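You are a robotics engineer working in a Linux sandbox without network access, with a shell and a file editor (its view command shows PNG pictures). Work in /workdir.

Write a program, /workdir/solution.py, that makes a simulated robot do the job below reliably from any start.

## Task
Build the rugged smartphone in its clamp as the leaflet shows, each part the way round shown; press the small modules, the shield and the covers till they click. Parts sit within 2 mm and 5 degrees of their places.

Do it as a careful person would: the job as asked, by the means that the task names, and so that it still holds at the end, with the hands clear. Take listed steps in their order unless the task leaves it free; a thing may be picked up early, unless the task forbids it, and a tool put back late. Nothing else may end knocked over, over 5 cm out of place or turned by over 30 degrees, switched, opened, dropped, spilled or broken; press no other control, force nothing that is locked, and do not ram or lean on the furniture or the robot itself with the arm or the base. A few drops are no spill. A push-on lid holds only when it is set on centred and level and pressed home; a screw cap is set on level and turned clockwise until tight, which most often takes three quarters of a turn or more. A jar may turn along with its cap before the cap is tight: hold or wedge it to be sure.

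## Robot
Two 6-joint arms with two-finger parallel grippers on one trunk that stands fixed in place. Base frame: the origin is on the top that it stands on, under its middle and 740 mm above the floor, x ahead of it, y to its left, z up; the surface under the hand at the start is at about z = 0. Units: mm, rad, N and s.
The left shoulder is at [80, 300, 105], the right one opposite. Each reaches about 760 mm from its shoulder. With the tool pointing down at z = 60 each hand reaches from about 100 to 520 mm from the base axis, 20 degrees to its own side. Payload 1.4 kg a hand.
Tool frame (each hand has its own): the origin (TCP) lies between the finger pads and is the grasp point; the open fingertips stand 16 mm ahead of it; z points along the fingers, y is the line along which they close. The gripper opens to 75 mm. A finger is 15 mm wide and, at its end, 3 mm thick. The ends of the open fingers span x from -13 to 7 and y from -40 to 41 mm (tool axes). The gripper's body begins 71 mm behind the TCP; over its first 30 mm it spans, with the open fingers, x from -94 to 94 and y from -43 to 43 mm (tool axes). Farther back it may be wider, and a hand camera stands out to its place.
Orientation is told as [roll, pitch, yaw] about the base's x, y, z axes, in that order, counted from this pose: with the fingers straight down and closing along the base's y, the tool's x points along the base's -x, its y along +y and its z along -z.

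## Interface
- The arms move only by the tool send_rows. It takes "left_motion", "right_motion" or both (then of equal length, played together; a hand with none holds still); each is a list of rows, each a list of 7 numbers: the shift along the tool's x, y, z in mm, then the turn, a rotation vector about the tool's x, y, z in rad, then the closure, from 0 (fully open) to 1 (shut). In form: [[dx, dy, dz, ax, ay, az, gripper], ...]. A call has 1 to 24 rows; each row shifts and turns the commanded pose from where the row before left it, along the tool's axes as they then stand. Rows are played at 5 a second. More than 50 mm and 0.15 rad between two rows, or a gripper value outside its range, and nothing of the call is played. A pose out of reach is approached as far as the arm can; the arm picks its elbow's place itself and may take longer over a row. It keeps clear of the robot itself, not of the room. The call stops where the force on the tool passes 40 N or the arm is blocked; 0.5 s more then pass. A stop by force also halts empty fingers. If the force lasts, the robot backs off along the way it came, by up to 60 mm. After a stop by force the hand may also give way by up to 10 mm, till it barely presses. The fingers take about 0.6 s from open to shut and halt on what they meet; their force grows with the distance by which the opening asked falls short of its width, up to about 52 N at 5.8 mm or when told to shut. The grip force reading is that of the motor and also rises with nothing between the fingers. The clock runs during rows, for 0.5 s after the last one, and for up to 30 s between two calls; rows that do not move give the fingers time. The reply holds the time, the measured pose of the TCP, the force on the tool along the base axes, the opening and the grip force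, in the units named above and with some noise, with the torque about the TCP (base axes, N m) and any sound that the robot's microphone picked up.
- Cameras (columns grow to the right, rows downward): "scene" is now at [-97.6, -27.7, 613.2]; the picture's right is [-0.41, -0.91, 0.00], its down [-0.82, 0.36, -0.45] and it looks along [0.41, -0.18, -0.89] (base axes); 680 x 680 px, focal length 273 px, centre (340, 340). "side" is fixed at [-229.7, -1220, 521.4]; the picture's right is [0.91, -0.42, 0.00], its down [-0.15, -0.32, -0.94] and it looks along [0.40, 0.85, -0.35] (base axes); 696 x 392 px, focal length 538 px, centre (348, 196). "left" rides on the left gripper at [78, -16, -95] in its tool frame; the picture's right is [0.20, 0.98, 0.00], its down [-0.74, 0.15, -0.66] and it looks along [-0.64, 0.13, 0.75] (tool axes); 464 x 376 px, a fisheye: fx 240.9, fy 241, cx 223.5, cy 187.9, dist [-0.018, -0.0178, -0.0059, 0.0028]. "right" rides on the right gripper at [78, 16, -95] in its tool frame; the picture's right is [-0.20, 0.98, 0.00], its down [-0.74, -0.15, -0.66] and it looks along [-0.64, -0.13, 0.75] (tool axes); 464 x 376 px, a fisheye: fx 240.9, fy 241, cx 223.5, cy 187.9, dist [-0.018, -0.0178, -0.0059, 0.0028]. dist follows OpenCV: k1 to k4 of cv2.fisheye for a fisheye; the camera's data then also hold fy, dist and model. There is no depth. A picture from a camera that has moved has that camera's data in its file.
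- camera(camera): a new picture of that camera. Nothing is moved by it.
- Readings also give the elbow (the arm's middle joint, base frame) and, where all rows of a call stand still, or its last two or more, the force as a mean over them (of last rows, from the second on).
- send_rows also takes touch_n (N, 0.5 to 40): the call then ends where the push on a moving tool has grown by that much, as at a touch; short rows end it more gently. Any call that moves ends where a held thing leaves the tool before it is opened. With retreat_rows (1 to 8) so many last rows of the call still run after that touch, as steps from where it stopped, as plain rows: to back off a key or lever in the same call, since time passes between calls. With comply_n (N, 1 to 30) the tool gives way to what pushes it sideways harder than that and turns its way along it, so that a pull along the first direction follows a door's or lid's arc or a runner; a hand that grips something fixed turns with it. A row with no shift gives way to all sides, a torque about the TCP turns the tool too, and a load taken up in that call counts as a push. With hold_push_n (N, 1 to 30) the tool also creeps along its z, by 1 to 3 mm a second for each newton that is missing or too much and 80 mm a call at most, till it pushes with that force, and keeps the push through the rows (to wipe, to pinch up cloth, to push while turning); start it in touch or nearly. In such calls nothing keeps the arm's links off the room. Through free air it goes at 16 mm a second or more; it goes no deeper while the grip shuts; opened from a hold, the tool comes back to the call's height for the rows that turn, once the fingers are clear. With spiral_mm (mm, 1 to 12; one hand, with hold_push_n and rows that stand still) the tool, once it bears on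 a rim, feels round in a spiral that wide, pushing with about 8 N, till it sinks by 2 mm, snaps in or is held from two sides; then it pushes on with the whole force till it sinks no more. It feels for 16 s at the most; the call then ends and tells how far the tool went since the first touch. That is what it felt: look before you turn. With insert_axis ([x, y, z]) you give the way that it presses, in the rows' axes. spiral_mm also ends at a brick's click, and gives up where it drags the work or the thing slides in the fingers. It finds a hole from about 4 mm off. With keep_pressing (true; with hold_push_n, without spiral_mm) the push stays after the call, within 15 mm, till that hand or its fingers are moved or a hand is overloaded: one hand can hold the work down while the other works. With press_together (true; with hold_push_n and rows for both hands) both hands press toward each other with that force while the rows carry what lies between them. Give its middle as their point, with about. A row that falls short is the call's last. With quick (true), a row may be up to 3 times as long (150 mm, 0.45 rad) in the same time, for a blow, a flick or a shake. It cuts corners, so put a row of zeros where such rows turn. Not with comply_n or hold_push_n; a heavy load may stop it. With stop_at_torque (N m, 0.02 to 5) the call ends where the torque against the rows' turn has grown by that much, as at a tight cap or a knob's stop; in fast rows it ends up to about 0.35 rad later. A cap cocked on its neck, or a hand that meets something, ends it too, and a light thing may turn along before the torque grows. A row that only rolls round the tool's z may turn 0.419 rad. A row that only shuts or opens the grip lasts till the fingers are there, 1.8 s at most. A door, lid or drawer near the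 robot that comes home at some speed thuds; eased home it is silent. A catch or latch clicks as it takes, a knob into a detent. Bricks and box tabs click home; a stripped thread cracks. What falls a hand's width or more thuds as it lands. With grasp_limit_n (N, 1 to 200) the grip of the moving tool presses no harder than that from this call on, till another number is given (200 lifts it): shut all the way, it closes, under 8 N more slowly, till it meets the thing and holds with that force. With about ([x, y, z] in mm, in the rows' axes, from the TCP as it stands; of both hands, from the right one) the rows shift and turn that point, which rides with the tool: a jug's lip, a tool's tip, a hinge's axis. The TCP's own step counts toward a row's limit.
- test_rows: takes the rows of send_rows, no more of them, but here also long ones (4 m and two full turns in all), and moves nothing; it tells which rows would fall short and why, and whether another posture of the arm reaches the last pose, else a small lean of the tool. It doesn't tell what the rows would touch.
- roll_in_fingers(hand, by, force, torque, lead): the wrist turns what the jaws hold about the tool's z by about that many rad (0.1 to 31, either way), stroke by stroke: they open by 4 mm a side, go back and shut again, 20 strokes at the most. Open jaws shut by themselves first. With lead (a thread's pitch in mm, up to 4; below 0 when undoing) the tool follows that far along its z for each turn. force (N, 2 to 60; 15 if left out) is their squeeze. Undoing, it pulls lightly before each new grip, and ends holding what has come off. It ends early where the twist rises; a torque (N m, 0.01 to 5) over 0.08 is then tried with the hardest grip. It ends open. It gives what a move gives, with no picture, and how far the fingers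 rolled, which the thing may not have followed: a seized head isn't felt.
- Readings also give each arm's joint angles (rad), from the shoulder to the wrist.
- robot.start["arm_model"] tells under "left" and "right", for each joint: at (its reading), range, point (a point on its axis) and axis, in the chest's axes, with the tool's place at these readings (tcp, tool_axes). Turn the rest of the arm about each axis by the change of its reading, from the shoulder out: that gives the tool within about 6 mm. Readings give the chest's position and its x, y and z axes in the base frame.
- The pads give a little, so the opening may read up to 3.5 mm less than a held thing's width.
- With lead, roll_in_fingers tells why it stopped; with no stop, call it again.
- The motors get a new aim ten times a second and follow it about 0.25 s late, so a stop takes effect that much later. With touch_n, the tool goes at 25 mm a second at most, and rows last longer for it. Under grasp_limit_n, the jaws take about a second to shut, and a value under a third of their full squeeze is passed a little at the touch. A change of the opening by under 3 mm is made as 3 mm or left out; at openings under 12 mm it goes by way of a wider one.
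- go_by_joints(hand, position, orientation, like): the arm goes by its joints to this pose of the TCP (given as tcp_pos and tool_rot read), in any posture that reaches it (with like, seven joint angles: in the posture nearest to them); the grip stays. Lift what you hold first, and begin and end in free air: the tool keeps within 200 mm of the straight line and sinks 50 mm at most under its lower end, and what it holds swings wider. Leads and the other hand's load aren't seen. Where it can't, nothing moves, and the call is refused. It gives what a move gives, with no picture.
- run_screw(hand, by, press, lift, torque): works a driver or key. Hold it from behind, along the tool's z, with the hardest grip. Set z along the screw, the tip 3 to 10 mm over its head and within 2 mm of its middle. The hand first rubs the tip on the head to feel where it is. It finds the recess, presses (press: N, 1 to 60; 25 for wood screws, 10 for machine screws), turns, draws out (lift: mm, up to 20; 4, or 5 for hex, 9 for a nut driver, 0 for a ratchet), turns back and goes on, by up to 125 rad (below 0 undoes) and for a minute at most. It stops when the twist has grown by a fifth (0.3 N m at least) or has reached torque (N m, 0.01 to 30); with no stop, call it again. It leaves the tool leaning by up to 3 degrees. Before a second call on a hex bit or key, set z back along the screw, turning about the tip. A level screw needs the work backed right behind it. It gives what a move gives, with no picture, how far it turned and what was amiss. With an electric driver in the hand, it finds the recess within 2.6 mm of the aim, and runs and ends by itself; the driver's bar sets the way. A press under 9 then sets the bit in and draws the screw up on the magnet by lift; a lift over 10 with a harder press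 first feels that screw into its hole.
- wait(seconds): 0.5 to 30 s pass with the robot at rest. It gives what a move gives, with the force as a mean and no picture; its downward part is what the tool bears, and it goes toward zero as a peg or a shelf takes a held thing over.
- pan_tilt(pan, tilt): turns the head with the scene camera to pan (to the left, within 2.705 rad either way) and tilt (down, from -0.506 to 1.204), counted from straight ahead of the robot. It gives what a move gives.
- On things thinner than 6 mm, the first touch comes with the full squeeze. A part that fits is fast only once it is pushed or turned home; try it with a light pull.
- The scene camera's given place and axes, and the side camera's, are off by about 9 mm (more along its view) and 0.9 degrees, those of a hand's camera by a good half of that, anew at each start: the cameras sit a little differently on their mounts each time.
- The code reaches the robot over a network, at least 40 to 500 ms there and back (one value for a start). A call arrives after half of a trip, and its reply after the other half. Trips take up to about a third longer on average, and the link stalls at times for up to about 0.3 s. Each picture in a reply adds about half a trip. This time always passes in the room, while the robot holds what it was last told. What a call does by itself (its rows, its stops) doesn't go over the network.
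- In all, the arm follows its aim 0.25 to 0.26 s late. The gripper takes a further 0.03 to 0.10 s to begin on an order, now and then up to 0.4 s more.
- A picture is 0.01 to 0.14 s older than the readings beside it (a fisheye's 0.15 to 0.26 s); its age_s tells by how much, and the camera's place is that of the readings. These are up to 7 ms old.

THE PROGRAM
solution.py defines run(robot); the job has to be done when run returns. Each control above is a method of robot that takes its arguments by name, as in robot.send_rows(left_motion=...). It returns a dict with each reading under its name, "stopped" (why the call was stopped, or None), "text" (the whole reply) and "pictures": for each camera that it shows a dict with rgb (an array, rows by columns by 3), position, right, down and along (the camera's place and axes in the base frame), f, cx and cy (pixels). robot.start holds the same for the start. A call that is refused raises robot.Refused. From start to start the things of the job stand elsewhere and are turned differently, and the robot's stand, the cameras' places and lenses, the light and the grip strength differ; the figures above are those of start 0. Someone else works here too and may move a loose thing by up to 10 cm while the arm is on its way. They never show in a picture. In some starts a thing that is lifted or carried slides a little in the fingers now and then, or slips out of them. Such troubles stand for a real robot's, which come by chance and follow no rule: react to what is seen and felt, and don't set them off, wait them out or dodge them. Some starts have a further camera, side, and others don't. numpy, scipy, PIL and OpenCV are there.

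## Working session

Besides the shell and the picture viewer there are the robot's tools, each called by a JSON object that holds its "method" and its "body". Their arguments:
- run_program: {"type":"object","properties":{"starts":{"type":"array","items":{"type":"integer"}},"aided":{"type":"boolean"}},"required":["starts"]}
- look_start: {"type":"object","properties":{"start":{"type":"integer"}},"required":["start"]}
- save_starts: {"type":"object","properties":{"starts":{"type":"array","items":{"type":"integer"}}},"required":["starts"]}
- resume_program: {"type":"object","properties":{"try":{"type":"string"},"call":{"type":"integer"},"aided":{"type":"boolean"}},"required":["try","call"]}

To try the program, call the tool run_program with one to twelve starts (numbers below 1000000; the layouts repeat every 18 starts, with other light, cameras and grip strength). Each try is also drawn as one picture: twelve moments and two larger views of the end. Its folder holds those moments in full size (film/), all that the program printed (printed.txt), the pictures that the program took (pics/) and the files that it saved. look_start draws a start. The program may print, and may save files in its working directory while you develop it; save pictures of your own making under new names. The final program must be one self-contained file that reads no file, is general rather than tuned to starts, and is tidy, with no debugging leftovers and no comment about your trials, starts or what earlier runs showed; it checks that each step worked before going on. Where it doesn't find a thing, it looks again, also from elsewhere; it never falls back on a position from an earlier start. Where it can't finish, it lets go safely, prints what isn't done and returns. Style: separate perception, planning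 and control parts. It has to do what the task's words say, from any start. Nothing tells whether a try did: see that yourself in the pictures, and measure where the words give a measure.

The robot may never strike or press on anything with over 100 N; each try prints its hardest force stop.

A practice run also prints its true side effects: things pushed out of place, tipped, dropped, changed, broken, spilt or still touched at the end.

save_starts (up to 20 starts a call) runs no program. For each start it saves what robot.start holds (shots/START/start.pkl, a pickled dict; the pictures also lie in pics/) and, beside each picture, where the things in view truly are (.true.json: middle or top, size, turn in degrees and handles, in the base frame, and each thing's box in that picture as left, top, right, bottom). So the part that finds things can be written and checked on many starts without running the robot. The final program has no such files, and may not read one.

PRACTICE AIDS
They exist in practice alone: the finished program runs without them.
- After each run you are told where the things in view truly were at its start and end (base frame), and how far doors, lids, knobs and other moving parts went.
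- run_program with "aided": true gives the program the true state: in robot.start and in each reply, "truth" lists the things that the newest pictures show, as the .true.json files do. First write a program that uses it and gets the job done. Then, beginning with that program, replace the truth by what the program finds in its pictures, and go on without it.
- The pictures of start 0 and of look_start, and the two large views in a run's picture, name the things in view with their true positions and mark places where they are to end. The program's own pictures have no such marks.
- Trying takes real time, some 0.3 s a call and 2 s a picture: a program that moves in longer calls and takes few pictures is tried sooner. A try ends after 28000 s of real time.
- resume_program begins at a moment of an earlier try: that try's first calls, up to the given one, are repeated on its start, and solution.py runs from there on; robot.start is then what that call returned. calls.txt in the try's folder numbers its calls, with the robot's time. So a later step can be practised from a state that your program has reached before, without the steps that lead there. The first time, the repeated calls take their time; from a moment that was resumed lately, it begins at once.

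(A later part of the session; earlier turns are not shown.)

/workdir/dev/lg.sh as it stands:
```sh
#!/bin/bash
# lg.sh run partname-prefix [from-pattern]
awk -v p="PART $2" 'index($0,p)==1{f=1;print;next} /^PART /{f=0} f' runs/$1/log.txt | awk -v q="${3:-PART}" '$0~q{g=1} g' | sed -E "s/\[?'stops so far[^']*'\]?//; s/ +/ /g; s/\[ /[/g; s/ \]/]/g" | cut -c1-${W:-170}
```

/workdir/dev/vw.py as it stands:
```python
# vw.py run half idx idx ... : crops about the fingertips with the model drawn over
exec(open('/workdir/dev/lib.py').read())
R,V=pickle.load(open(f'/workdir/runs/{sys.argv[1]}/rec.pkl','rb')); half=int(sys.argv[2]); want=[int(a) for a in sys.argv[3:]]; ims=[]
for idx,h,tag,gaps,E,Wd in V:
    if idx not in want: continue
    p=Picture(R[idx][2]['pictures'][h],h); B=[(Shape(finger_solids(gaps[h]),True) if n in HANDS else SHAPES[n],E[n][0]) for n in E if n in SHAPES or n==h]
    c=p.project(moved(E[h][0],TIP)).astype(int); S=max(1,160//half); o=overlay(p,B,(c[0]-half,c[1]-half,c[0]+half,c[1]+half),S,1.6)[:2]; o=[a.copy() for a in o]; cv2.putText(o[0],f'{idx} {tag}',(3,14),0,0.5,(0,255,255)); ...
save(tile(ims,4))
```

View /workdir/runs/015_start0/film.png

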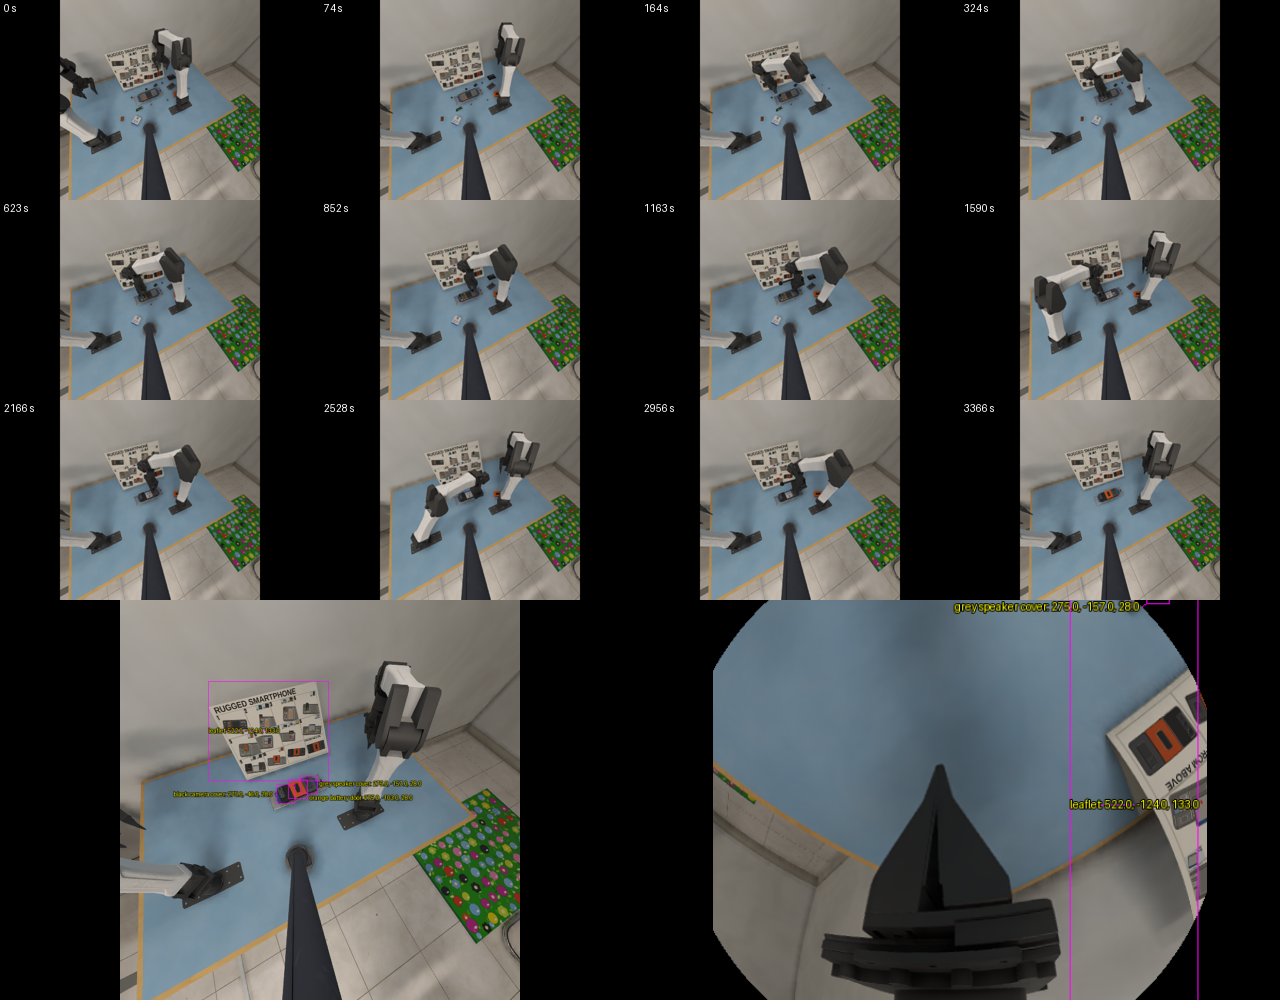

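```bash
cd /workdir && grep -E "^(PART|MOVE|SETBACK|misfit|grip|touch|lost|detour|room)|HEARD|STOP" runs/015_start0/log.txt | sed -E 's/^  ([lr]) t([0-9.]+).*(STOP.*|HEARD.*)/   \1 \2 \3/' | cut -c1-120 | awk '/PART loudspeaker/{f=1} f' | sed -E 's/misfit [a-z ]+/mf /; s/grip [a-z ]+/grip /' | awk '/^room/{r=$2" "$3; next} {print $0, r; r=""}' | head -150
```

```text
PART loudspeaker 
MOVE loudspeaker (right x 1) 0.00 place 
touch -0.32 
grip [-0.33 0.38 -0.25] -1.00 
mf 0.96 0.66 1.25 TRUE [295.0, -156.0] yaw -90.0 tilt 1 z [19.0, 28.0] 3.05 74.37
mf 1.21 0.40 1.14 TRUE [295.0, -156.0] yaw -89.0 tilt 1 z [19.0, 28.0] 3.04 74.76
mf 0.46 0.79 0.52 TRUE [295.0, -156.0] yaw -90.0 tilt 1 z [19.0, 28.0] 3.01 74.49
mf 0.24 0.84 0.95 TRUE [295.0, -156.0] yaw -90.0 tilt 1 z [19.0, 28.0] 2.93 73.90
mf 0.36 0.99 0.57 TRUE [295.0, -156.0] yaw -90.0 tilt 1 z [19.0, 28.0] 2.82 73.29
MOVE loudspeaker (right x 3) 0.00 place 
touch 0.02 
grip [0.26 0.34 1.13] -1.00 
mf 0.68 0.78 1.12 TRUE [295.0, -156.0] yaw 90.0 tilt 1 z [19.0, 28.0] 3.08 75.97
mf 0.21 0.90 1.06 TRUE [295.0, -156.0] yaw 90.0 tilt 1 z [19.0, 28.0] 2.97 76.61
mf 0.21 1.03 1.27 TRUE [295.0, -156.0] yaw 90.0 tilt 1 z [19.0, 28.0] 2.89 76.72
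mf 0.27 0.98 0.34 TRUE [295.0, -156.0] yaw 90.0 tilt 0 z [19.0, 27.0] 2.87 76.39
mf 0.36 1.12 0.96 TRUE [295.0, -156.0] yaw 90.0 tilt 1 z [19.0, 28.0] 2.84 76.31
MOVE loudspeaker (right y 0) 0.00 place 
touch -0.14 
grip [0.42 0.22 0.26] -1.20 
mf 0.54 2.81 0.25 TRUE [295.0, -156.0] yaw -90.0 tilt 1 z [22.0, 30.0] 1.18 76.96
mf 0.41 0.49 1.01 TRUE [295.0, -156.0] yaw -90.0 tilt 1 z [19.0, 28.0] 1.19 77.16
mf 0.47 0.16 0.98 TRUE [295.0, -156.0] yaw -90.0 tilt 0 z [19.0, 27.0] 
   r 1185.0 HEARD snap  
mf 0.42 -0.66 0.66 TRUE [295.0, -156.0] yaw -90.0 tilt 0 z [18.0, 26.0] 
PART silver buzzer 
MOVE silver buzzer (right y 0) 0.00 place 
touch 1.79 
grip [0.41 -0. 0.27] -1.20 
grip [0.45 -0.01 0.21] -1.20 
grip [0.5 -0.01 0.17] -1.20 
SETBACK no good grip  
MOVE silver buzzer (right y 2) 0.00 place 
touch 1.18 
grip [-0.41 0.04 0.19] -1.20 
grip [-1.61 -0.51 -1.32] -1.20 
   r 1304.4 HEARD snap  1.68 73.73
mf 0.13 -0.02 0.10 TRUE [249.0, -147.0] yaw -89.0 tilt 0 z [18.0, 25.0] 
PART yellow card reader 
MOVE yellow card reader (right x 1) 0.00 place 
touch 0.22 
grip [-0.48 -0.3 1.01] -1.00 
   r 1339.9 HEARD snap  5.39 78.72
mf 0.25 -0.06 0.03 TRUE [270.0, -146.0] yaw -89.0 tilt 0 z [18.0, 25.0] 
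PART silver battery 
MOVE silver battery (right x 1) -0.12 place 
grip [-0.25 0.74 1.48] -0.60 
mf 1.13 0.16 1.39 TRUE [275.0, -103.0] yaw -90.0 tilt 0 z [18.0, 28.0] 5.46 78.08
mf 0.65 0.51 1.59 TRUE [274.0, -103.0] yaw -90.0 tilt 2 z [18.0, 29.0] 5.47 78.73
mf 0.14 -0.50 0.15 TRUE [275.0, -103.0] yaw -90.0 tilt 0 z [18.0, 27.0] 5.53 77.07
mf 0.22 -0.49 0.20 TRUE [275.0, -103.0] yaw -90.0 tilt 0 z [18.0, 27.0] 
PART black camera cover 
MOVE black camera cover (right x 1) 0.00 place 
grip [-0.63 -0.15 -0.52] -0.90 
mf 0.72 1.33 0.76 TRUE [275.0, -46.0] yaw -90.0 tilt 0 z [22.0, 36.0] 3.64 85.25
mf 0.70 1.36 0.12 TRUE [275.0, -46.0] yaw -90.0 tilt 1 z [21.0, 37.0] 3.05 84.72
mf 1.33 2.42 0.74 TRUE [275.0, -46.0] yaw -90.0 tilt 1 z [21.0, 37.0] 2.87 84.45
mf 1.79 2.92 0.78 TRUE [275.0, -46.0] yaw -90.0 tilt 2 z [21.0, 38.0] 2.40 84.01
mf 2.02 3.52 1.48 TRUE [275.0, -46.0] yaw -89.0 tilt 1 z [21.0, 37.0] 1.69 83.04
MOVE black camera cover (left x 1) 0.00 place 
grip [0.02 -0.41 0.11] -0.90 
mf 1.07 1.61 0.05 TRUE [275.0, -46.0] yaw -90.0 tilt 1 z [21.0, 37.0] 3.80 85.77
mf 1.10 1.88 0.59 TRUE [275.0, -46.0] yaw -90.0 tilt 1 z [21.0, 37.0] 3.17 85.01
mf 1.69 2.08 0.59 TRUE [275.0, -46.0] yaw -89.0 tilt 1 z [21.0, 37.0] 2.95 84.76
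mf 1.08 1.71 0.56 TRUE [275.0, -46.0] yaw -90.0 tilt 1 z [21.0, 37.0] 2.77 84.51
mf 1.05 1.97 0.49 TRUE [275.0, -46.0] yaw -90.0 tilt 1 z [21.0, 37.0] 2.94 84.74
MOVE black camera cover (right y 2) 0.00 place 
grip [0.55 -0.25 1.03] -1.90 
mf 0.64 0.56 0.41 TRUE [275.0, -46.0] yaw -90.0 tilt 1 z [21.0, 37.0] 6.33 83.21
mf 0.60 0.71 1.51 TRUE [275.0, -46.0] yaw -90.0 tilt 0 z [22.0, 36.0] 
   r 1755.7 HEARD snap  
mf 0.78 0.31 1.66 TRUE [275.0, -46.0] yaw -90.0 tilt 0 z [21.0, 35.0] 
PART grey speaker cover 
MOVE grey speaker cover (right x 1) 0.00 place 
grip [-0.27 0.09 -0.45] -1.20 
mf 3.84 6.17 3.28 TRUE [275.0, -157.0] yaw -89.0 tilt 2 z [21.0, 37.0] 4.92 86.33
mf 1.69 8.61 2.16 TRUE [279.0, -158.0] yaw -89.0 tilt 3 z [22.0, 39.0] -1.04 80.70
MOVE grey speaker cover (right y 2) 0.00 place -2.48 75.58
grip [-0.32 -0.25 -1.47] -2.00 
mf 0.38 0.95 0.52 TRUE [275.0, -157.0] yaw -90.0 tilt 0 z [22.0, 36.0] 3.08 83.77
mf 0.45 1.14 0.35 TRUE [275.0, -157.0] yaw -90.0 tilt 0 z [22.0, 36.0] 2.84 83.44
mf 0.31 1.31 0.49 TRUE [275.0, -157.0] yaw -90.0 tilt 1 z [21.0, 37.0] 2.81 83.60
mf 0.40 1.13 0.63 TRUE [275.0, -157.0] yaw -90.0 tilt 0 z [21.0, 36.0] 2.91 83.55
mf 0.46 1.17 0.56 TRUE [275.0, -157.0] yaw -90.0 tilt 1 z [21.0, 36.0] 2.79 83.59
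MOVE grey speaker cover (right y 0) 0.00 place 
grip [-0.6 0.32 -1.31] -2.00 
mf 0.75 1.30 0.86 TRUE [275.0, -157.0] yaw -90.0 tilt 1 z [21.0, 36.0] 2.88 82.11
mf 0.76 1.47 0.75 TRUE [275.0, -157.0] yaw -90.0 tilt 1 z [21.0, 36.0] 2.15 81.41
mf 1.14 1.30 1.71 TRUE [275.0, -157.0] yaw -90.0 tilt 1 z [21.0, 36.0] 2.04 81.36
mf 0.90 1.34 1.11 TRUE [275.0, -157.0] yaw -90.0 tilt 1 z [21.0, 36.0] 1.82 80.61
mf 1.09 1.75 1.54 TRUE [275.0, -157.0] yaw -90.0 tilt 1 z [21.0, 36.0] 2.04 81.18
MOVE grey speaker cover (right x 1) 0.00 place 
grip [-0.33 0.78 0.83] -1.20 
mf 0.36 1.23 0.33 TRUE [275.0, -157.0] yaw -90.0 tilt 1 z [21.0, 37.0] 5.32 87.13
mf 0.39 1.87 1.19 TRUE [275.0, -157.0] yaw -89.0 tilt 1 z [21.0, 37.0] 4.78 86.45
mf 0.44 1.65 0.72 TRUE [275.0, -157.0] yaw -89.0 tilt 1 z [21.0, 37.0] 3.98 85.34
mf 0.33 1.85 1.20 TRUE [275.0, -157.0] yaw -90.0 tilt 1 z [21.0, 37.0] 4.37 85.85
mf 0.52 1.68 0.66 TRUE [275.0, -157.0] yaw -89.0 tilt 0 z [21.0, 36.0] 4.04 85.27
MOVE grey speaker cover (right y 2) 0.00 place 
grip [0.27 -0.27 -0.84] -2.00 
mf 0.48 1.12 0.27 TRUE [275.0, -157.0] yaw -90.0 tilt 0 z [21.0, 36.0] 3.84 84.40
mf 0.30 1.16 0.48 TRUE [275.0, -157.0] yaw -90.0 tilt 1 z [21.0, 37.0] 3.83 84.56
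mf 0.39 1.42 0.30 TRUE [275.0, -157.0] yaw -90.0 tilt 1 z [21.0, 37.0] 3.85 84.63
mf 0.31 1.16 0.31 TRUE [275.0, -157.0] yaw -90.0 tilt 1 z [21.0, 36.0] 3.94 84.39
mf 0.45 1.26 0.33 TRUE [275.0, -157.0] yaw -90.0 tilt 1 z [21.0, 36.0] 3.87 84.65
MOVE grey speaker cover (right y 0) 0.00 place 
grip [-0.88 0.32 -0.7] -2.00 
mf 0.19 0.73 1.08 TRUE [275.0, -157.0] yaw -90.0 tilt 1 z [21.0, 36.0] 3.43 82.90
mf 0.57 1.25 0.33 TRUE [275.0, -157.0] yaw -90.0 tilt 1 z [21.0, 36.0] 3.64 83.77
mf 0.68 1.12 0.46 TRUE [275.0, -157.0] yaw -89.0 tilt 1 z [21.0, 36.0] 2.78 82.54
mf 0.87 1.47 0.53 TRUE [275.0, -157.0] yaw -90.0 tilt 1 z [21.0, 36.0] 2.92 82.29
mf 0.52 1.20 0.15 TRUE [275.0, -157.0] yaw -90.0 tilt 1 z [21.0, 36.0] 2.41 82.04
MOVE grey speaker cover (left x 3) 0.15 place 
grip [-0.17 -0.28 -0.86] -0.90 
mf 0.78 2.48 1.59 TRUE [275.0, -158.0] yaw -89.0 tilt 0 z [22.0, 36.0] 5.11 61.98
mf 1.18 3.16 1.54 TRUE [275.0, -157.0] yaw -88.0 tilt 1 z [21.0, 37.0] 4.68 62.33
mf 1.49 2.87 1.80 TRUE [275.0, -157.0] yaw -89.0 tilt 2 z [21.0, 37.0] 3.65 66.21
mf 1.19 2.75 1.16 TRUE [275.0, -157.0] yaw -89.0 tilt 1 z [21.0, 37.0] 4.39 61.45
mf 1.22 3.40 2.14 TRUE [275.0, -157.0] yaw -88.0 tilt 2 z [21.0, 37.0] 4.42 62.65
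detour 0.80 1.60 
MOVE grey speaker cover (left y 2) 0.00 spot 
grip [0.04 0.06 0.26] -2.00 
MOVE grey speaker cover (right x 1) 0.00 place 
grip [-0.25 0.5 -0.47] -1.20 
mf 0.15 1.61 0.89 TRUE [275.0, -157.0] yaw -90.0 tilt 0 z [22.0, 36.0] 4.46 86.01
mf 0.33 1.58 0.71 TRUE [275.0, -157.0] yaw -90.0 tilt 0 z [21.0, 36.0] 3.98 85.58
mf 0.54 1.75 0.32 TRUE [275.0, -157.0] yaw -89.0 tilt 1 z [21.0, 36.0] 3.89 85.41
mf 0.60 2.08 1.71 TRUE [275.0, -157.0] yaw -90.0 tilt 1 z [21.0, 36.0] 3.77 85.20
mf 0.53 2.55 1.31 TRUE [275.0, -157.0] yaw -89.0 tilt 1 z [21.0, 37.0] 3.26 84.32
MOVE grey speaker cover (right y 2) 0.00 place 
grip [-0.01 -0.33 -1.43] -2.00 
mf 0.33 1.19 0.15 TRUE [275.0, -157.0] yaw -90.0 tilt 0 z [22.0, 36.0] 3.16 82.39
mf 0.41 1.30 0.37 TRUE [275.0, -157.0] yaw -90.0 tilt 1 z [21.0, 36.0] 3.22 81.84
mf 0.27 1.19 0.15 TRUE [275.0, -157.0] yaw -90.0 tilt 0 z [22.0, 36.0] 3.10 81.44
mf 0.47 1.39 0.71 TRUE [275.0, -157.0] yaw -90.0 tilt 0 z [22.0, 36.0] 3.27 81.85
mf 0.62 1.28 0.48 TRUE [275.0, -157.0] yaw -90.0 tilt 1 z [21.0, 37.0] 3.07 81.43
MOVE grey speaker cover (right y 0) 0.00 place 
grip [-0.13 0.3 -0.22] -2.00 
mf 0.22 0.94 0.45 TRUE [275.0, -157.0] yaw -90.0 tilt 1 z [21.0, 37.0] 3.93 83.37
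mf 0.26 1.13 0.67 TRUE [275.0, -157.0] yaw -90.0 tilt 1 z [21.0, 37.0] 3.89 83.93
mf 0.26 1.02 0.56 TRUE [275.0, -157.0] yaw -90.0 tilt 1 z [21.0, 36.0] 3.72 83.93
mf 1.08 0.80 2.40 TRUE [275.0, -157.0] yaw -90.0 tilt 1 z [21.0, 36.0] 3.82 84.00
mf 0.98 1.27 1.04 TRUE [275.0, -157.0] yaw -90.0 tilt 0 z [21.0, 36.0] 3.69 81.51
MOVE grey speaker cover (left y 0) -0.36 place 
grip [0.58 -0.28 -0.3] -2.00 
mf 1.68 0.50 0.64 TRUE [275.0, -158.0] yaw -90.0 tilt 0 z [22.0, 36.0] 4.21 51.31
mf 1.54 0.37 0.53 TRUE [275.0, -157.0] yaw -90.0 tilt 0 z [22.0, 36.0] 4.12 51.71
mf 1.48 0.39 0.68 TRUE [275.0, -157.0] yaw -90.0 tilt 0 z [21.0, 36.0] 4.11 51.63
mf 1.89 0.50 1.26 TRUE [275.0, -157.0] yaw -90.0 tilt 1 z [21.0, 37.0] 4.11 51.79
mf 1.73 0.44 0.85 TRUE [275.0, -157.0] yaw -90.0 tilt 1 z [21.0, 36.0] 4.16 51.75
```

```bash
cd /workdir && ls -la --time-style=full-iso runs/015_start0 runs/015_start3 | grep -E "log|rec|calls|film.png"; stat -c '%w %n' runs/015_start*/log.txt; W=150 bash dev/lg.sh 015_start0 "green main board" "grip" | head -60
```

```text
-rw-r--r--  1 agent agent     73201 1970-01-01 00:00:00.000000000 +0000 calls.txt
-rw-r--r--  1 agent agent    931968 1970-01-01 00:00:00.000000000 +0000 film.png
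-rw-r--r--  1 agent agent    475245 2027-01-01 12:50:03.815847678 +0000 log.txt
-rw-r--r--  1 agent agent 332431599 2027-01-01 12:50:04.742858921 +0000 rec.pkl
-rw-r--r--  1 agent agent     92577 1970-01-01 00:00:00.000000000 +0000 calls.txt
-rw-r--r--  1 agent agent    924005 1970-01-01 00:00:00.000000000 +0000 film.png
-rw-r--r--  1 agent agent    635976 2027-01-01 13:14:21.013133112 +0000 log.txt
-rw-r--r--  1 agent agent 368233462 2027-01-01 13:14:21.602912168 +0000 rec.pkl
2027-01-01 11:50:53.250729117 +0000 runs/015_start0/log.txt
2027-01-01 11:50:53.246729116 +0000 runs/015_start3/log.txt
grip green main board [-0.18 0.17 -0.56] -1.00
 r t277.5 n1 [1.88 -0.46 -14.92] tip [191.47 14.27 15.47] F (0.50 -0.30 -1.40) gap 16.00 
look right green main board #188
 fit right sup 0.47 n 331 sur 12.7 
 fit green main board sup 0.74 n 492 sur 1.3 
 fit large black camera sup 0.66 n 183 sur 0.9 
 fit gold camera sup 0.72 n 176 sur 0.1 
 fit white earpiece sup 0.79 n 143 sur 0.4 
 fit small teal camera sup 0.75 n 162 sur 0.5 
 fit silver battery sup 0.79 n 370 sur 4.2 
 r t284.9 n24 [17.4 -94.05 -20.83] tip [268.7 -55.76 38.66] F (0.90 0.90 1.50) gap 16.00 
 r t285.8 n1 [0. 0. 0.] tip [268.24 -56.15 38.48] F (-0.70 0.00 0.00) gap 16.00 
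look right green main board #191
 fit phone sup 0.63 n 951 sur 6.5 
 fit right sup 0.43 n 328 sur 6.6 
 fit green main board sup 0.71 n 489 sur 1.8 
 fit large black camera sup 0.59 n 183 sur 0.8 
 fit gold camera sup 0.74 n 179 sur 0.6 
 fit red headphone jack sup 0.81 n 158 sur 1.1 
 fit blue charging module sup 0.50 n 68 sur 2.4 REJECTED
 fit white earpiece sup 0.84 n 118 sur 0.6 
 fit small teal camera sup 0.76 n 142 sur 0.1 
 fit loudspeaker sup 0.81 n 184 sur 1.1 
found blue charging module 0.69 [351.79 -274.32] True TRUE [355.0, -276.0] yaw -103.0 tilt 0 z [0.0, 7.0]
room 6.85 77.54
 r t287.7 n1 [-0.15 1.45 7.25] tip [268.98 -54.99 31.91] F (-0.40 0.70 0.10) gap 16.00 
look right green main board #193
 fit phone sup 0.63 n 942 sur 2.9 
 fit right sup 0.43 n 327 sur 4.3 
 fit green main board sup 0.69 n 487 sur 1.0 
 fit large black camera sup 0.59 n 187 sur 0.2 
 fit gold camera sup 0.72 n 186 sur 0.6 
 fit red headphone jack sup 0.81 n 167 sur 0.4 
 fit blue charging module sup 0.80 n 80 sur 0.5 
 fit white earpiece sup 0.83 n 125 sur 0.7 
 fit small teal camera sup 0.75 n 149 sur 0.1 
 fit loudspeaker sup 0.80 n 186 sur 1.1 
 r t289.3 n1 [0.47 0.5 6.51] tip [269.02 -53.89 25.42] F (1.40 0.90 0.10) gap 16.00 
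 r t290.2 n1 [0.49 -0.51 -0.07] tip [268.42 -54.42 25.19] F (0.30 0.30 -0.50) gap 16.00 
look right green main board #196
 fit phone sup 0.62 n 950 sur 4.9 
 fit right sup 0.41 n 326 sur 2.9 
 fit green main board sup 0.68 n 487 sur 0.2 
 fit large black camera sup 0.60 n 172 sur 1.3 
 fit gold camera sup 0.70 n 188 sur 0.9 
 fit red headphone jack sup 0.80 n 171 sur 0.3 
 fit blue charging module sup 0.80 n 80 sur 0.8 
 fit white earpiece sup 0.82 n 132 sur 0.7 
 fit small teal camera sup 0.73 n 156 sur 0.7 
 fit loudspeaker sup 0.81 n 187 sur 0.4 
 r t291.6 n1 [0. 0.1 6.16] tip [268.42 -54.21 21.3] F (-3.60 -1.90 0.50) gap 16.00 
 r t292.5 n1 [-1.44 -1.81 0.45] tip [268.36 -54.37 21.15] F (-0.20 0.70 3.70) gap 16.00 
look right green main board #199
 fit phone sup 0.62 n 943 sur 3.8 
 fit right sup 0.41 n 326 sur 2.1 
 fit green main board sup 0.67 n 488 sur 4.7 
 fit large black camera sup 0.63 n 162 sur 0.5 
 fit gold camera sup 0.71 n 186 sur 0.9 
 fit red headphone jack sup 0.80 n 174 sur 1.5 
 fit blue charging module sup 0.80 n 80 sur 0.2 
```

```bash
cd /workdir && cat > dev/sm.sh <<'E'
#!/bin/bash
# sm.sh run [from-part]: condensed events
grep -E "^(PART|MOVE|SETBACK|misfit|grip|touch|lost|detour|inspect|ease|press)|HEARD|STOP|spiral|touch_n|Traceback" runs/$1/log.txt | sed -E 's/^  ([lr]) t([0-9.]+) n[0-9]+ \[[^]]*\] ?([a-z_]*) tip [^F]*F (\([^)]*\)) gap [0-9.]+/   \1 \2 \3 \4/; s/misfit [a-z ]+/mf /; s/grip [a-z ]+/grip /; s/inspect [a-z ]+/insp /; s/ +$//; s/\.0([],  ])/\1/g' | awk -v p="PART ${2:-}" 'index($0,p)==1{f=1} f' | cut -c1-${W:-110}
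E
chmod +x dev/sm.sh; dev/sm.sh 015_start3 | grep -v insp | awk '/^PART/{n=0} n++<22' | head -130; grep spiral runs/015_start0/log.txt | cut -c1-170
```

```text
PART large black camera
MOVE large black camera (left x 1) 0.00 place
touch 2.11
grip [0.45 -0.65 0.22] -1.10
   l 165.2 spiral_mm (0.10 -0.20 -0.50) STOP it sank and bears again, or is held from two sides; the comm HEAR
mf 0.00 0.00 0.00 TRUE [398, 118] yaw 90 tilt 0 z [18, 27]
PART small teal camera
MOVE small teal camera (left x 1) 0.00 place
touch -0.38
grip [0.07 0.47 0.71] -1.00
   l 234.2 spiral_mm (3.50 -0.80 10.60)
mf 0.52 0.97 1.76 TRUE [363, 118] yaw -179 tilt 1 z [19, 28]
mf 0.36 1.26 1.10 TRUE [363, 118] yaw -179 tilt 1 z [19, 28]
   l 285.4 spiral_mm (-0.90 1.00 9.40)
mf 0.51 2.48 0.34 TRUE [363, 118] yaw -179 tilt 4 z [20, 29]
mf 0.30 1.97 1.62 TRUE [363, 118] yaw -180 tilt 3 z [19, 28]
   l 337.8 spiral_mm (-0.90 1.70 9.20)
mf 0.63 1.78 1.95 TRUE [363, 118] yaw -180 tilt 5 z [19, 29]
MOVE small teal camera (left x 3) 0.00 place
touch 0.19
grip [-0.26 1.23 0.43] -0.80
   l 425.8 spiral_mm (-1.60 -1.60 10.50)
mf 0.55 0.96 0.19 TRUE [363, 118] yaw -91 tilt 0 z [19, 28]
mf 0.97 2.01 0.83 TRUE [363, 118] yaw -90 tilt 3 z [19, 28]
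   l 488.3 spiral_mm (0.20 -1.70 10.60)
mf 1.17 2.90 2.31 TRUE [362, 118] yaw -88 tilt 3 z [19, 29]
mf 1.02 3.17 2.14 TRUE [363, 116] yaw -88 tilt 3 z [20, 29]
   l 555.3 spiral_mm (0.70 0.20 10.90)
PART white earpiece
detour 0.06 1.36
MOVE white earpiece (right x 1) 0.00 spot
touch 0.35
grip [-0.22 -0.41 -0.69] -1.10
MOVE white earpiece (left x 3) 0.00 place
touch 0.63
grip [-0.31 -0. 0.01] -1.10
   l 726.3 spiral_mm (-0.50 -0.90 9.50)
mf 0.61 0.44 1.62 TRUE [348, 118] yaw -91 tilt 2 z [19, 26]
mf 0.67 0.43 1.14 TRUE [348, 118] yaw -90 tilt 0 z [19, 26]
   l 738.7 touch_n (0.00 0.00 0.60) STOP the force on the tool changed by as much as was asked; the c HEARD sn
mf 0.25 -0.10 0.57 TRUE [347, 118] yaw -90 tilt 0 z [18, 25]
PART gold camera
MOVE gold camera (left x 1) 0.00 place
touch 0.59
grip [0.22 0.23 -0.03] -1.00
   l 782 spiral_mm (-0.10 -0.70 -0.50) STOP it sank and bears again, or is held from two sides; the comm HEARD
mf 0.20 -0.05 0.27 TRUE [378, 118] yaw 1 tilt 0 z [18, 27]
PART green main board
MOVE green main board (left y 0) 0.00 place
grip [0.19 -0.17 -1.06] -1.00
mf 1.09 0.68 1.05 TRUE [375, 93] yaw -90 tilt 1 z [18, 25]
mf 0.78 3.58 1.82 TRUE [375, 91] yaw -90 tilt 3 z [19, 29]
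mf 1.45 3.96 3.09 TRUE [377, 91] yaw -90 tilt 5 z [19, 30]
mf 0.33 3.13 1.31 TRUE [375, 92] yaw -90 tilt 2 z [19, 28]
mf 0.42 3.05 1.45 TRUE [375, 92] yaw -90 tilt 2 z [20, 28]
MOVE green main board (left x 1) 0.00 place
grip [0.27 -0.13 -1.29] -1.00
mf 0.39 2.29 2.11 TRUE [376, 93] yaw -90 tilt 2 z [19, 28]
mf 0.93 0.98 0.56 TRUE [375, 93] yaw -90 tilt 0 z [18, 25]
mf 0.48 3.05 0.93 TRUE [376, 94] yaw -90 tilt 0 z [20, 27]
mf 1.02 1.26 0.53 TRUE [375, 93] yaw -90 tilt 0 z [18, 25]
mf 0.14 3.14 0.34 TRUE [376, 93] yaw -90 tilt 1 z [19, 27]
MOVE green main board (left x 1) 0.00 place
grip [0.42 -0.48 -0.11] -1.00
mf 0.53 0.55 0.78 TRUE [375, 93] yaw -90 tilt 0 z [18, 25]
mf 0.75 0.71 1.26 TRUE [375, 93] yaw -90 tilt 0 z [18, 25]
MOVE green main board (left x 1) 0.00 place
grip [0.22 0.4 -2.17] -1.00
grip [0.22 -0.41 0.8] -1.00
PART copper shield
MOVE copper shield (left x 1) 0.00 place
touch 0.24
grip [0.63 0.2 0.31] -1.30
mf 0.73 1.27 3.20 TRUE [368, 93] yaw -92 tilt 3 z [21, 29]
mf 0.22 6.96 1.55 TRUE [369, 92] yaw -93 tilt 5 z [25, 33]
mf 0.82 6.98 1.19 TRUE [370, 91] yaw -93 tilt 5 z [25, 33]
mf 0.42 7.08 0.50 TRUE [370, 92] yaw -93 tilt 4 z [25, 33]
mf 0.75 6.99 1.25 TRUE [370, 91] yaw -93 tilt 5 z [25, 33]
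MOVE copper shield (left x 3) 0.00 place
touch 0.32
grip [-0.72 -0.14 0.25] -1.30
mf 1.90 1.40 9.44 TRUE [368, 93] yaw 88 tilt 0 z [22, 28]
mf 0.79 6.83 2.20 TRUE [370, 92] yaw 87 tilt 8 z [24, 36]
mf 2.30 6.67 3.33 TRUE [370, 90] yaw 88 tilt 6 z [25, 34]
mf 1.25 4.18 8.40 TRUE [370, 92] yaw 90 tilt 7 z [21, 31]
mf 0.83 7.02 1.34 TRUE [370, 92] yaw 90 tilt 3 z [25, 33]
MOVE copper shield (left y 0) 0.00 place
touch 0.28
grip [0.37 -0.24 0.17] -1.20
mf 0.21 1.23 1.25 TRUE [368, 93] yaw -90 tilt 4 z [21, 29]
mf 0.35 1.10 1.46 TRUE [368, 93] yaw -90 tilt 3 z [21, 29]
PART red headphone jack
MOVE red headphone jack (left y 0) -0.12 place
grip [0. -0.01 0.22] -1.10
grip [-0.2 0.04 0.16] -1.10
grip [-0.06 -0.02 0.33] -1.10
SETBACK no good grip
detour 0.05 1.05
MOVE red headphone jack (left x 3) 0.00 spot
touch 0.64
grip [-0.33 0.52 0.52] -0.90
MOVE red headphone jack (right y 0) 0.00 place
touch 0.79
grip [-0.82 0.43 -0.73] -1.10
   r 3397.3 spiral_mm (-1.00 0.60 11.80)
mf 1.74 0.56 1.01 TRUE [348, -19] yaw 101 tilt 5 z [20, 29]
mf 1.36 0.63 1.78 TRUE [348, -19] yaw 101 tilt 6 z [20, 29]
   r 3457.4 spiral_mm (-1.00 2.40 11.40)
mf 1.15 -0.38 2.34 TRUE [347, -19] yaw 101 tilt 8 z [19, 28]
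mf 1.68 0.69 2.66 TRUE [348, -19] yaw 102 tilt 5 z [20, 29]
   r 3523.5 spiral_mm (-3.70 0.00 9.50)
mf 1.39 0.53 0.61 TRUE [348, -19] yaw 101 tilt 5 z [20, 29]
MOVE red headphone jack (right y 2) 0.00 place
  r t112.9 n2 [0. 0. 0.] spiral_mm tip [295.63 -30.19 23.29] F (0.30 0.80 1.70) gap 15.00 STOP it sank and bears again, or is held from two sides; the comm HEARD snap 
  r t155.4 n2 [0. 0. 0.] spiral_mm tip [258.68 -29.27 20.34] F (-1.80 -1.10 -1.20) gap 8.80 STOP it sank and bears again, or is held from two sides; the comm HEARD snap 
  r t202.4 n2 [0. 0. 0.] spiral_mm tip [244.37 -28.97 22.15] F (-0.90 0.40 -1.80) gap 10.90 STOP it sank and bears again, or is held from two sides; the comm HEARD snap 
  l t248.3 n2 [0. 0. 0.] spiral_mm tip [274.53 -29.9 20.56] F (-0.40 -0.10 0.80) gap 11.90 STOP it sank and bears again, or is held from two sides; the comm HEARD snap 
  r t697.2 n2 [0. 0. 0.] spiral_mm tip [242.26 -166.49 22.24] F (0.60 -0.20 -1.10) gap 6.80 STOP it sank and bears again, or is held from two sides; the comm HEARD snap 
  r t744.0 n2 [0. 0. 0.] spiral_mm tip [263.25 -166.85 20.21] F (-1.00 -0.40 -1.40) gap 13.90 STOP it sank and bears again, or is held from two sides; the comm HEARD snap
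  r t799.4 n2 [0. 0. 0.] spiral_mm tip [291.76 -152.76 20.75] F (2.00 2.00 10.40) gap 35.00   
  r t837.1 n2 [0. 0. 0.] spiral_mm tip [290.81 -151.45 20.62] F (0.50 -0.50 11.60) gap 35.00   
  r t883.5 n2 [0. 0. 0.] spiral_mm tip [291.02 -151.24 20.84] F (0.90 0.00 10.20) gap 35.00   
  r t962.8 n2 [0. 0. 0.] spiral_mm tip [290.23 -151.38 22.92] F (1.50 -0.10 11.00) gap 35.00   
  r t1031.7 n2 [0. 0. 0.] spiral_mm tip [290.36 -151.67 22.71] F (2.80 -0.80 11.00) gap 35.00   
  r t1092.9 n2 [0. 0. 0.] spiral_mm tip [290.35 -151.62 22.48] F (0.30 -0.70 11.10) gap 35.00   
  r t1161.9 n2 [0. 0. 0.] spiral_mm tip [290.65 -152.74 21.68] F (0.60 -1.20 11.20) gap 22.80   
  r t1304.4 n2 [0. 0. 0.] spiral_mm tip [243.69 -142.61 20.45] F (0.20 -0.50 0.60) gap 8.80 STOP it sank and bears again, or is held from two sides; the comm HEARD snap 
  r t1339.9 n2 [0. 0. 0.] spiral_mm tip [265.32 -142.22 20.53] F (0.00 0.30 0.00) gap 15.00 STOP it sank and bears again, or is held from two sides; the comm HEARD snap 
```

```bash
cd /workdir && ls runs/015_start3; W=150 bash dev/lg.sh 015_start3 "red headphone" | grep -E "^look|jack|^grip|SETB|misfit" | head -60 | cut -c1-130
```

```text
calls.txt
film
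film.png
log.txt
pics
printed.txt
rec.pkl
solution.py
PART red headphone jack
MOVE red headphone jack (left y 0) -0.12 place
look left red headphone jack #2823
inspect red headphone jack ((0.60 0.75 0.98 1.00)) (0.71 0.05)
 fit red headphone jack sup 0.74 n 141 sur 1.5 
look left red headphone jack #2825
 fit red headphone jack sup 0.53 n 161 sur 1.0 
look left red headphone jack #2831
 fit red headphone jack sup 0.51 n 163 sur 4.0 
look left red headphone jack #2835
 fit red headphone jack sup 0.38 n 109 sur 0.2 REJECTED
 fit red headphone jack sup 0.42 n 100 sur 1.3 REJECTED
 fit red headphone jack sup 0.50 n 103 sur 0.8 REJECTED
grip red headphone jack [0. -0.01 0.22] -1.10
look left red headphone jack #2837
 fit red headphone jack sup 0.41 n 158 sur 0.3 REJECTED
inspect red headphone jack ((0.22 0.41 0.62 1.00)) (1.04 0.01)
look left red headphone jack #2839
 fit red headphone jack sup 0.46 n 104 sur 0.3 REJECTED
 fit red headphone jack sup 0.46 n 104 sur 0.3 REJECTED
 fit red headphone jack sup 0.49 n 110 sur 0.2 REJECTED
grip red headphone jack [-0.2 0.04 0.16] -1.10
look left red headphone jack #2841
 fit red headphone jack sup 0.47 n 157 sur 0.1 REJECTED
inspect red headphone jack ((0.24 0.46 0.62 1.00)) (0.89 0.00)
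look left red headphone jack #2843
 fit red headphone jack sup 0.47 n 106 sur 1.5 REJECTED
 fit red headphone jack sup 0.47 n 106 sur 1.3 REJECTED
 fit red headphone jack sup 0.48 n 107 sur 1.1 REJECTED
grip red headphone jack [-0.06 -0.02 0.33] -1.10
look left red headphone jack #2845
 fit red headphone jack sup 0.44 n 159 sur 0.0 REJECTED
inspect red headphone jack ((0.23 0.43 0.61 1.00)) (0.74 0.01)
SETBACK no good grip on the red headphone jack
look left None #2849
found red headphone jack 0.58 [282.73 310.56] False TRUE [292.0, 307.0] yaw 41.0 tilt 0 z [0.0, 7.0]
MOVE red headphone jack (left x 3) 0.00 spot
look left red headphone jack #2851
inspect red headphone jack ((0.57 0.78 0.96 1.00)) (0.60 0.03)
 fit red headphone jack sup 0.78 n 142 sur 0.6 
look left red headphone jack #2853
 fit red headphone jack sup 0.75 n 162 sur 1.3 
look left red headphone jack #2857
 fit red headphone jack sup 0.72 n 162 sur 3.7 
look left red headphone jack #2866
 fit red headphone jack sup 0.70 n 125 sur 0.2 
grip red headphone jack [-0.33 0.52 0.52] -0.90
look left red headphone jack #2868
 fit red headphone jack sup 0.72 n 124 sur 0.4 
look left red headphone jack #2870
 fit red headphone jack sup 0.73 n 124 sur 0.2 
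look left red headphone jack #2877
 fit red headphone jack sup 0.77 n 159 sur 0.1 
MOVE red headphone jack (right y 0) 0.00 place
look right red headphone jack #2881
inspect red headphone jack ((0.48 0.76 0.96 1.00)) (0.65 0.02)
 fit red headphone jack sup 0.75 n 139 sur 1.3 
look right red headphone jack #2883
 fit red headphone jack sup 0.76 n 159 sur 0.9 
look right red headphone jack #2888
```

```bash
cd /workdir && W=150 bash dev/lg.sh 015_start3 "copper shield" | grep -E "^look|shield|^grip|SETB|misfit|^ l|board" | head -75 | cut -c1-130
```

```text
PART copper shield
MOVE copper shield (left x 1) 0.00 place
 l t1866.6 n15 [-64.86 160.66 -1.08] tip [355.18 269.48 34.89] F (0.20 -0.70 -1.00) gap 33.00 
look left copper shield #1507
inspect copper shield ((0.52 0.79 1.00 1.00)) (0.80 0.01)
 fit copper shield sup 0.79 n 151 sur 2.8 
 l t1868.7 n2 [0.08 0.75 27.31] tip [355.51 270.42 7.28] F (-0.40 -0.30 1.60) gap 33.00 
look left copper shield #1509
 fit copper shield sup 0.71 n 211 sur 0.9 
 l t1871.6 n1 [0.24 0.61 -2.44] tip [353.48 271.3 7.91] F (-1.70 0.30 0.40) gap 33.00 
 l t1872.7 n1 [-0.21 -1.03 -1.53] tip [353.64 271.28 9.22] F (-0.80 0.70 -0.60) gap 33.00 
 l t1873.5 n1 [-0.11 -0.74 -0.39] tip [353.86 271.28 9.72] F (-2.70 -1.30 -0.50) gap 33.00 
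 l t1874.5 n1 [-0.02 -0.59 -0.06] tip [354.1 271.28 9.79] F (-0.80 0.60 0.70) gap 33.00 
 l t1875.4 n1 [0.09 -0.82 7.58] tip [357.51 271.28 4.73] F (1.00 0.20 1.00) gap 33.00 
 l t1876.3 n1 [1.64 1.42 2.] tip [354.54 271.12 1.4] F (-2.60 0.40 -0.80) gap 33.00 
look left copper shield #1516
 fit copper shield sup 0.66 n 219 sur 3.2 
 l t1879.4 n1 [0.56 -0.24 7.4] tip [355.75 270.95 -0.31] F (2.30 0.00 5.50) gap 33.20 
 l t1880.3 n1 [0.03 -0.33 -8.19] tip [353.04 270.11 0.61] F (1.70 0.80 -1.70) gap 33.00 
 l t1881.1 n1 [-1.39 -0.81 -1.62] tip [354.91 270.76 1.82] F (3.50 -0.80 -0.70) gap 33.00 
 l t1882.5 n1 [0. 0. 0.] tip [356.12 270.71 2.58] F (4.20 0.30 -0.20) gap 19.70 
look left copper shield #1521
 fit copper shield sup 0.66 n 153 sur 2.2 
grip copper shield [0.63 0.2 0.31] -1.30
 l t1885.4 n1 [-1.44 0.8 -15.49] tip [354.36 270.51 15.82] F (-4.80 0.70 -0.80) gap 19.70 
look left copper shield #1523
 fit copper shield sup 0.66 n 177 sur 0.5 
 l t1890.5 n15 [80.2 -154.25 -17.93] tip [362.4 97.89 44.21] F (-0.20 0.30 1.30) gap 19.70 
look left copper shield #1525
 fit copper shield sup 0.60 n 134 sur 3.2 
 l t1892.1 n1 [1.04 -1.24 7.46] tip [360.75 97.29 36.34] F (-3.10 1.90 -0.30) gap 19.70 
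 l t1893.0 n1 [0.08 -0.67 -0.36] tip [360.16 95.61 36.33] F (-0.20 0.70 0.10) gap 19.70 
 l t1893.9 n1 [-0.32 0.55 -0.31] tip [359.63 95.96 35.45] F (0.70 -0.70 0.80) gap 19.70 
 l t1894.8 n1 [-0.62 0.31 -0.82] tip [359.63 96.03 35.45] F (0.60 0.60 0.00) gap 19.70 
 l t1895.7 n1 [-0.62 0.27 -0.81] tip [359.55 95.74 35.74] F (0.00 -0.80 -0.70) gap 19.70 
 l t1896.6 n1 [-0.64 0.4 -0.65] tip [360.57 96.04 35.6] F (1.20 -0.50 -0.10) gap 19.70 
look left copper shield #1532
 fit copper shield sup 0.56 n 131 sur 2.3 
 l t1898.0 n1 [-0.2 0.64 5.31] tip [360.79 95.94 31.26] F (0.90 -1.00 0.30) gap 19.70 
look left copper shield #1534
 fit copper shield sup 0.60 n 132 sur 0.8 
 l t1899.4 n1 [-0.28 0.72 1.63] tip [360.8 96.41 30.91] F (-0.60 -0.40 0.40) gap 19.70 
 l t1900.3 n1 [0. 0.08 0.98] tip [361.61 96.41 30.1] F (-1.20 -0.20 0.60) gap 19.70 
 l t1901.2 n1 [0.48 0.05 0.27] tip [360.31 97.06 28.92] F (2.20 -0.80 0.60) gap 19.70 
 l t1902.1 n1 [-0.29 -0.34 -0.45] tip [360.23 97.11 28.78] F (0.80 -0.40 0.60) gap 19.70 
 l t1903.0 n1 [-0.34 -0.37 -0.53] tip [360.39 97.05 28.82] F (-4.10 2.50 -0.50) gap 19.70 
 l t1903.9 n1 [-0.24 -0.33 -0.51] tip [360.91 96.59 29.69] F (-3.20 1.80 -1.40) gap 19.70 
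 l t1905.0 n1 [0.09 0.11 8.21] tip [362.29 95.62 27.41] F (-4.30 1.30 2.50) gap 19.70 
 l t1905.8 n1 [1.45 0.91 -0.09] tip [362.17 95.58 27.53] F (2.40 -1.10 2.60) gap 19.70 
 l t1906.7 n1 [1.34 0.95 -0.09] tip [362.07 95.63 27.88] F (3.30 -1.20 3.40) gap 19.70 
 l t1907.7 n1 [1.24 0.9 -0.09] tip [361.88 95.61 27.93] F (2.60 -1.20 3.50) gap 19.70 
 l t1908.5 n1 [1.04 0.92 -0.08] tip [361.28 95.99 27.91] F (2.60 -1.60 3.40) gap 19.70 
 l t1909.4 n1 [0.45 0.53 -0.04] tip [361.28 95.99 27.91] F (2.40 -1.60 3.40) gap 19.70 
 l t1910.3 n1 [0.45 0.53 -0.04] tip [361.58 96.1 27.7] F (1.90 -1.40 6.10) gap 19.70 
 l t1911.2 n1 [0.75 0.43 -0.05] tip [361.37 96.3 27.9] F (2.30 -1.00 2.90) gap 19.70 
 l t1912.1 n1 [0.54 0.23 -0.03] tip [358.85 97.66 26.36] F (0.30 -0.50 1.80) gap 19.70 
 l t1913.0 n1 [-3.67 -2.87 0.2] tip [360.17 96.92 24.54] F (1.70 -0.40 1.70) gap 19.70 
look left copper shield #1551
 fit copper shield sup 0.59 n 132 sur 2.2 
misfit copper shield 0.73 1.27 3.20 TRUE [368.0, 93.0] yaw -92.0 tilt 3 z [21.0, 29.0]
 l t1914.5 n1 [-1.27 -1.44 -10.33] tip [358.68 97.59 29.1] F (0.60 -1.80 -1.60) gap 19.70 
 l t1915.5 n1 [-3.23 -1.42 -7.14] tip [361.15 95.75 41.47] F (-5.40 2.50 -1.00) gap 19.70 
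 l t1916.3 n1 [-0.04 0.7 4.03] tip [361.6 95.56 38.91] F (-0.90 -0.30 1.60) gap 19.70 
 l t1917.3 n1 [0.28 0.61 1.59] tip [361.06 96.15 36.09] F (3.60 -2.50 -0.20) gap 19.70 
look left copper shield #1556
 fit copper shield sup 0.49 n 134 sur 5.2 REJECTED
 fit copper shield sup 0.48 n 154 sur 0.9 REJECTED
 fit copper shield sup 0.51 n 135 sur 0.5 REJECTED
 l t1918.9 n1 [-0.46 0.73 5.97] tip [360.92 95.94 30.02] F (1.10 -0.80 1.00) gap 19.70 
look left copper shield #1558
 fit copper shield sup 0.58 n 153 sur 0.5 
 l t1920.5 n1 [0.45 0.53 1.56] tip [360.22 96.73 24.83] F (3.10 -2.10 0.10) gap 19.70 
 l t1921.4 n1 [-0.74 -0.97 -2.96] tip [359.98 96.57 24.87] F (-1.00 0.40 -1.40) gap 19.70 
 l t1922.3 n1 [-0.82 -0.72 -2.33] tip [360.51 96.88 25.53] F (-2.20 0.00 -2.30) gap 19.70 
 l t1923.2 n1 [-0.48 -0.84 -1.78] tip [360.47 97.13 27.13] F (-1.60 -0.50 -3.30) gap 19.70 
```

```bash
cd /workdir && OMP_NUM_THREADS=1 python dev/vw.py 015_start3 53 2826 2836 1517 1522 1535 1552
```

```text
Traceback (most recent call last):
  File "/workdir/dev/vw.py", line 8, in <module>
    save(tile(ims,4))
         ~~~~^^^^^^^
  File "<string>", line 18, in tile
ValueError: max() iterable argument is empty
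```

View /workdir/dev/v/z0.png

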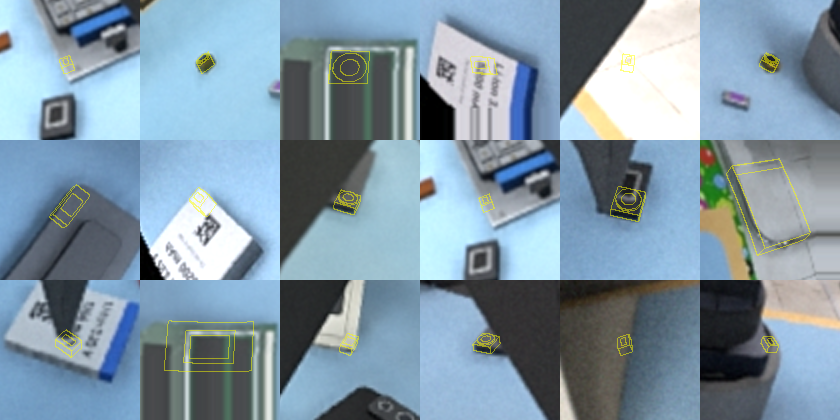

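```bash
cd /workdir && OMP_NUM_THREADS=1 python dev/vw.py 015_start3 53 2825 2835 1516 1521 1534 1551
```

```text
(no output)
```

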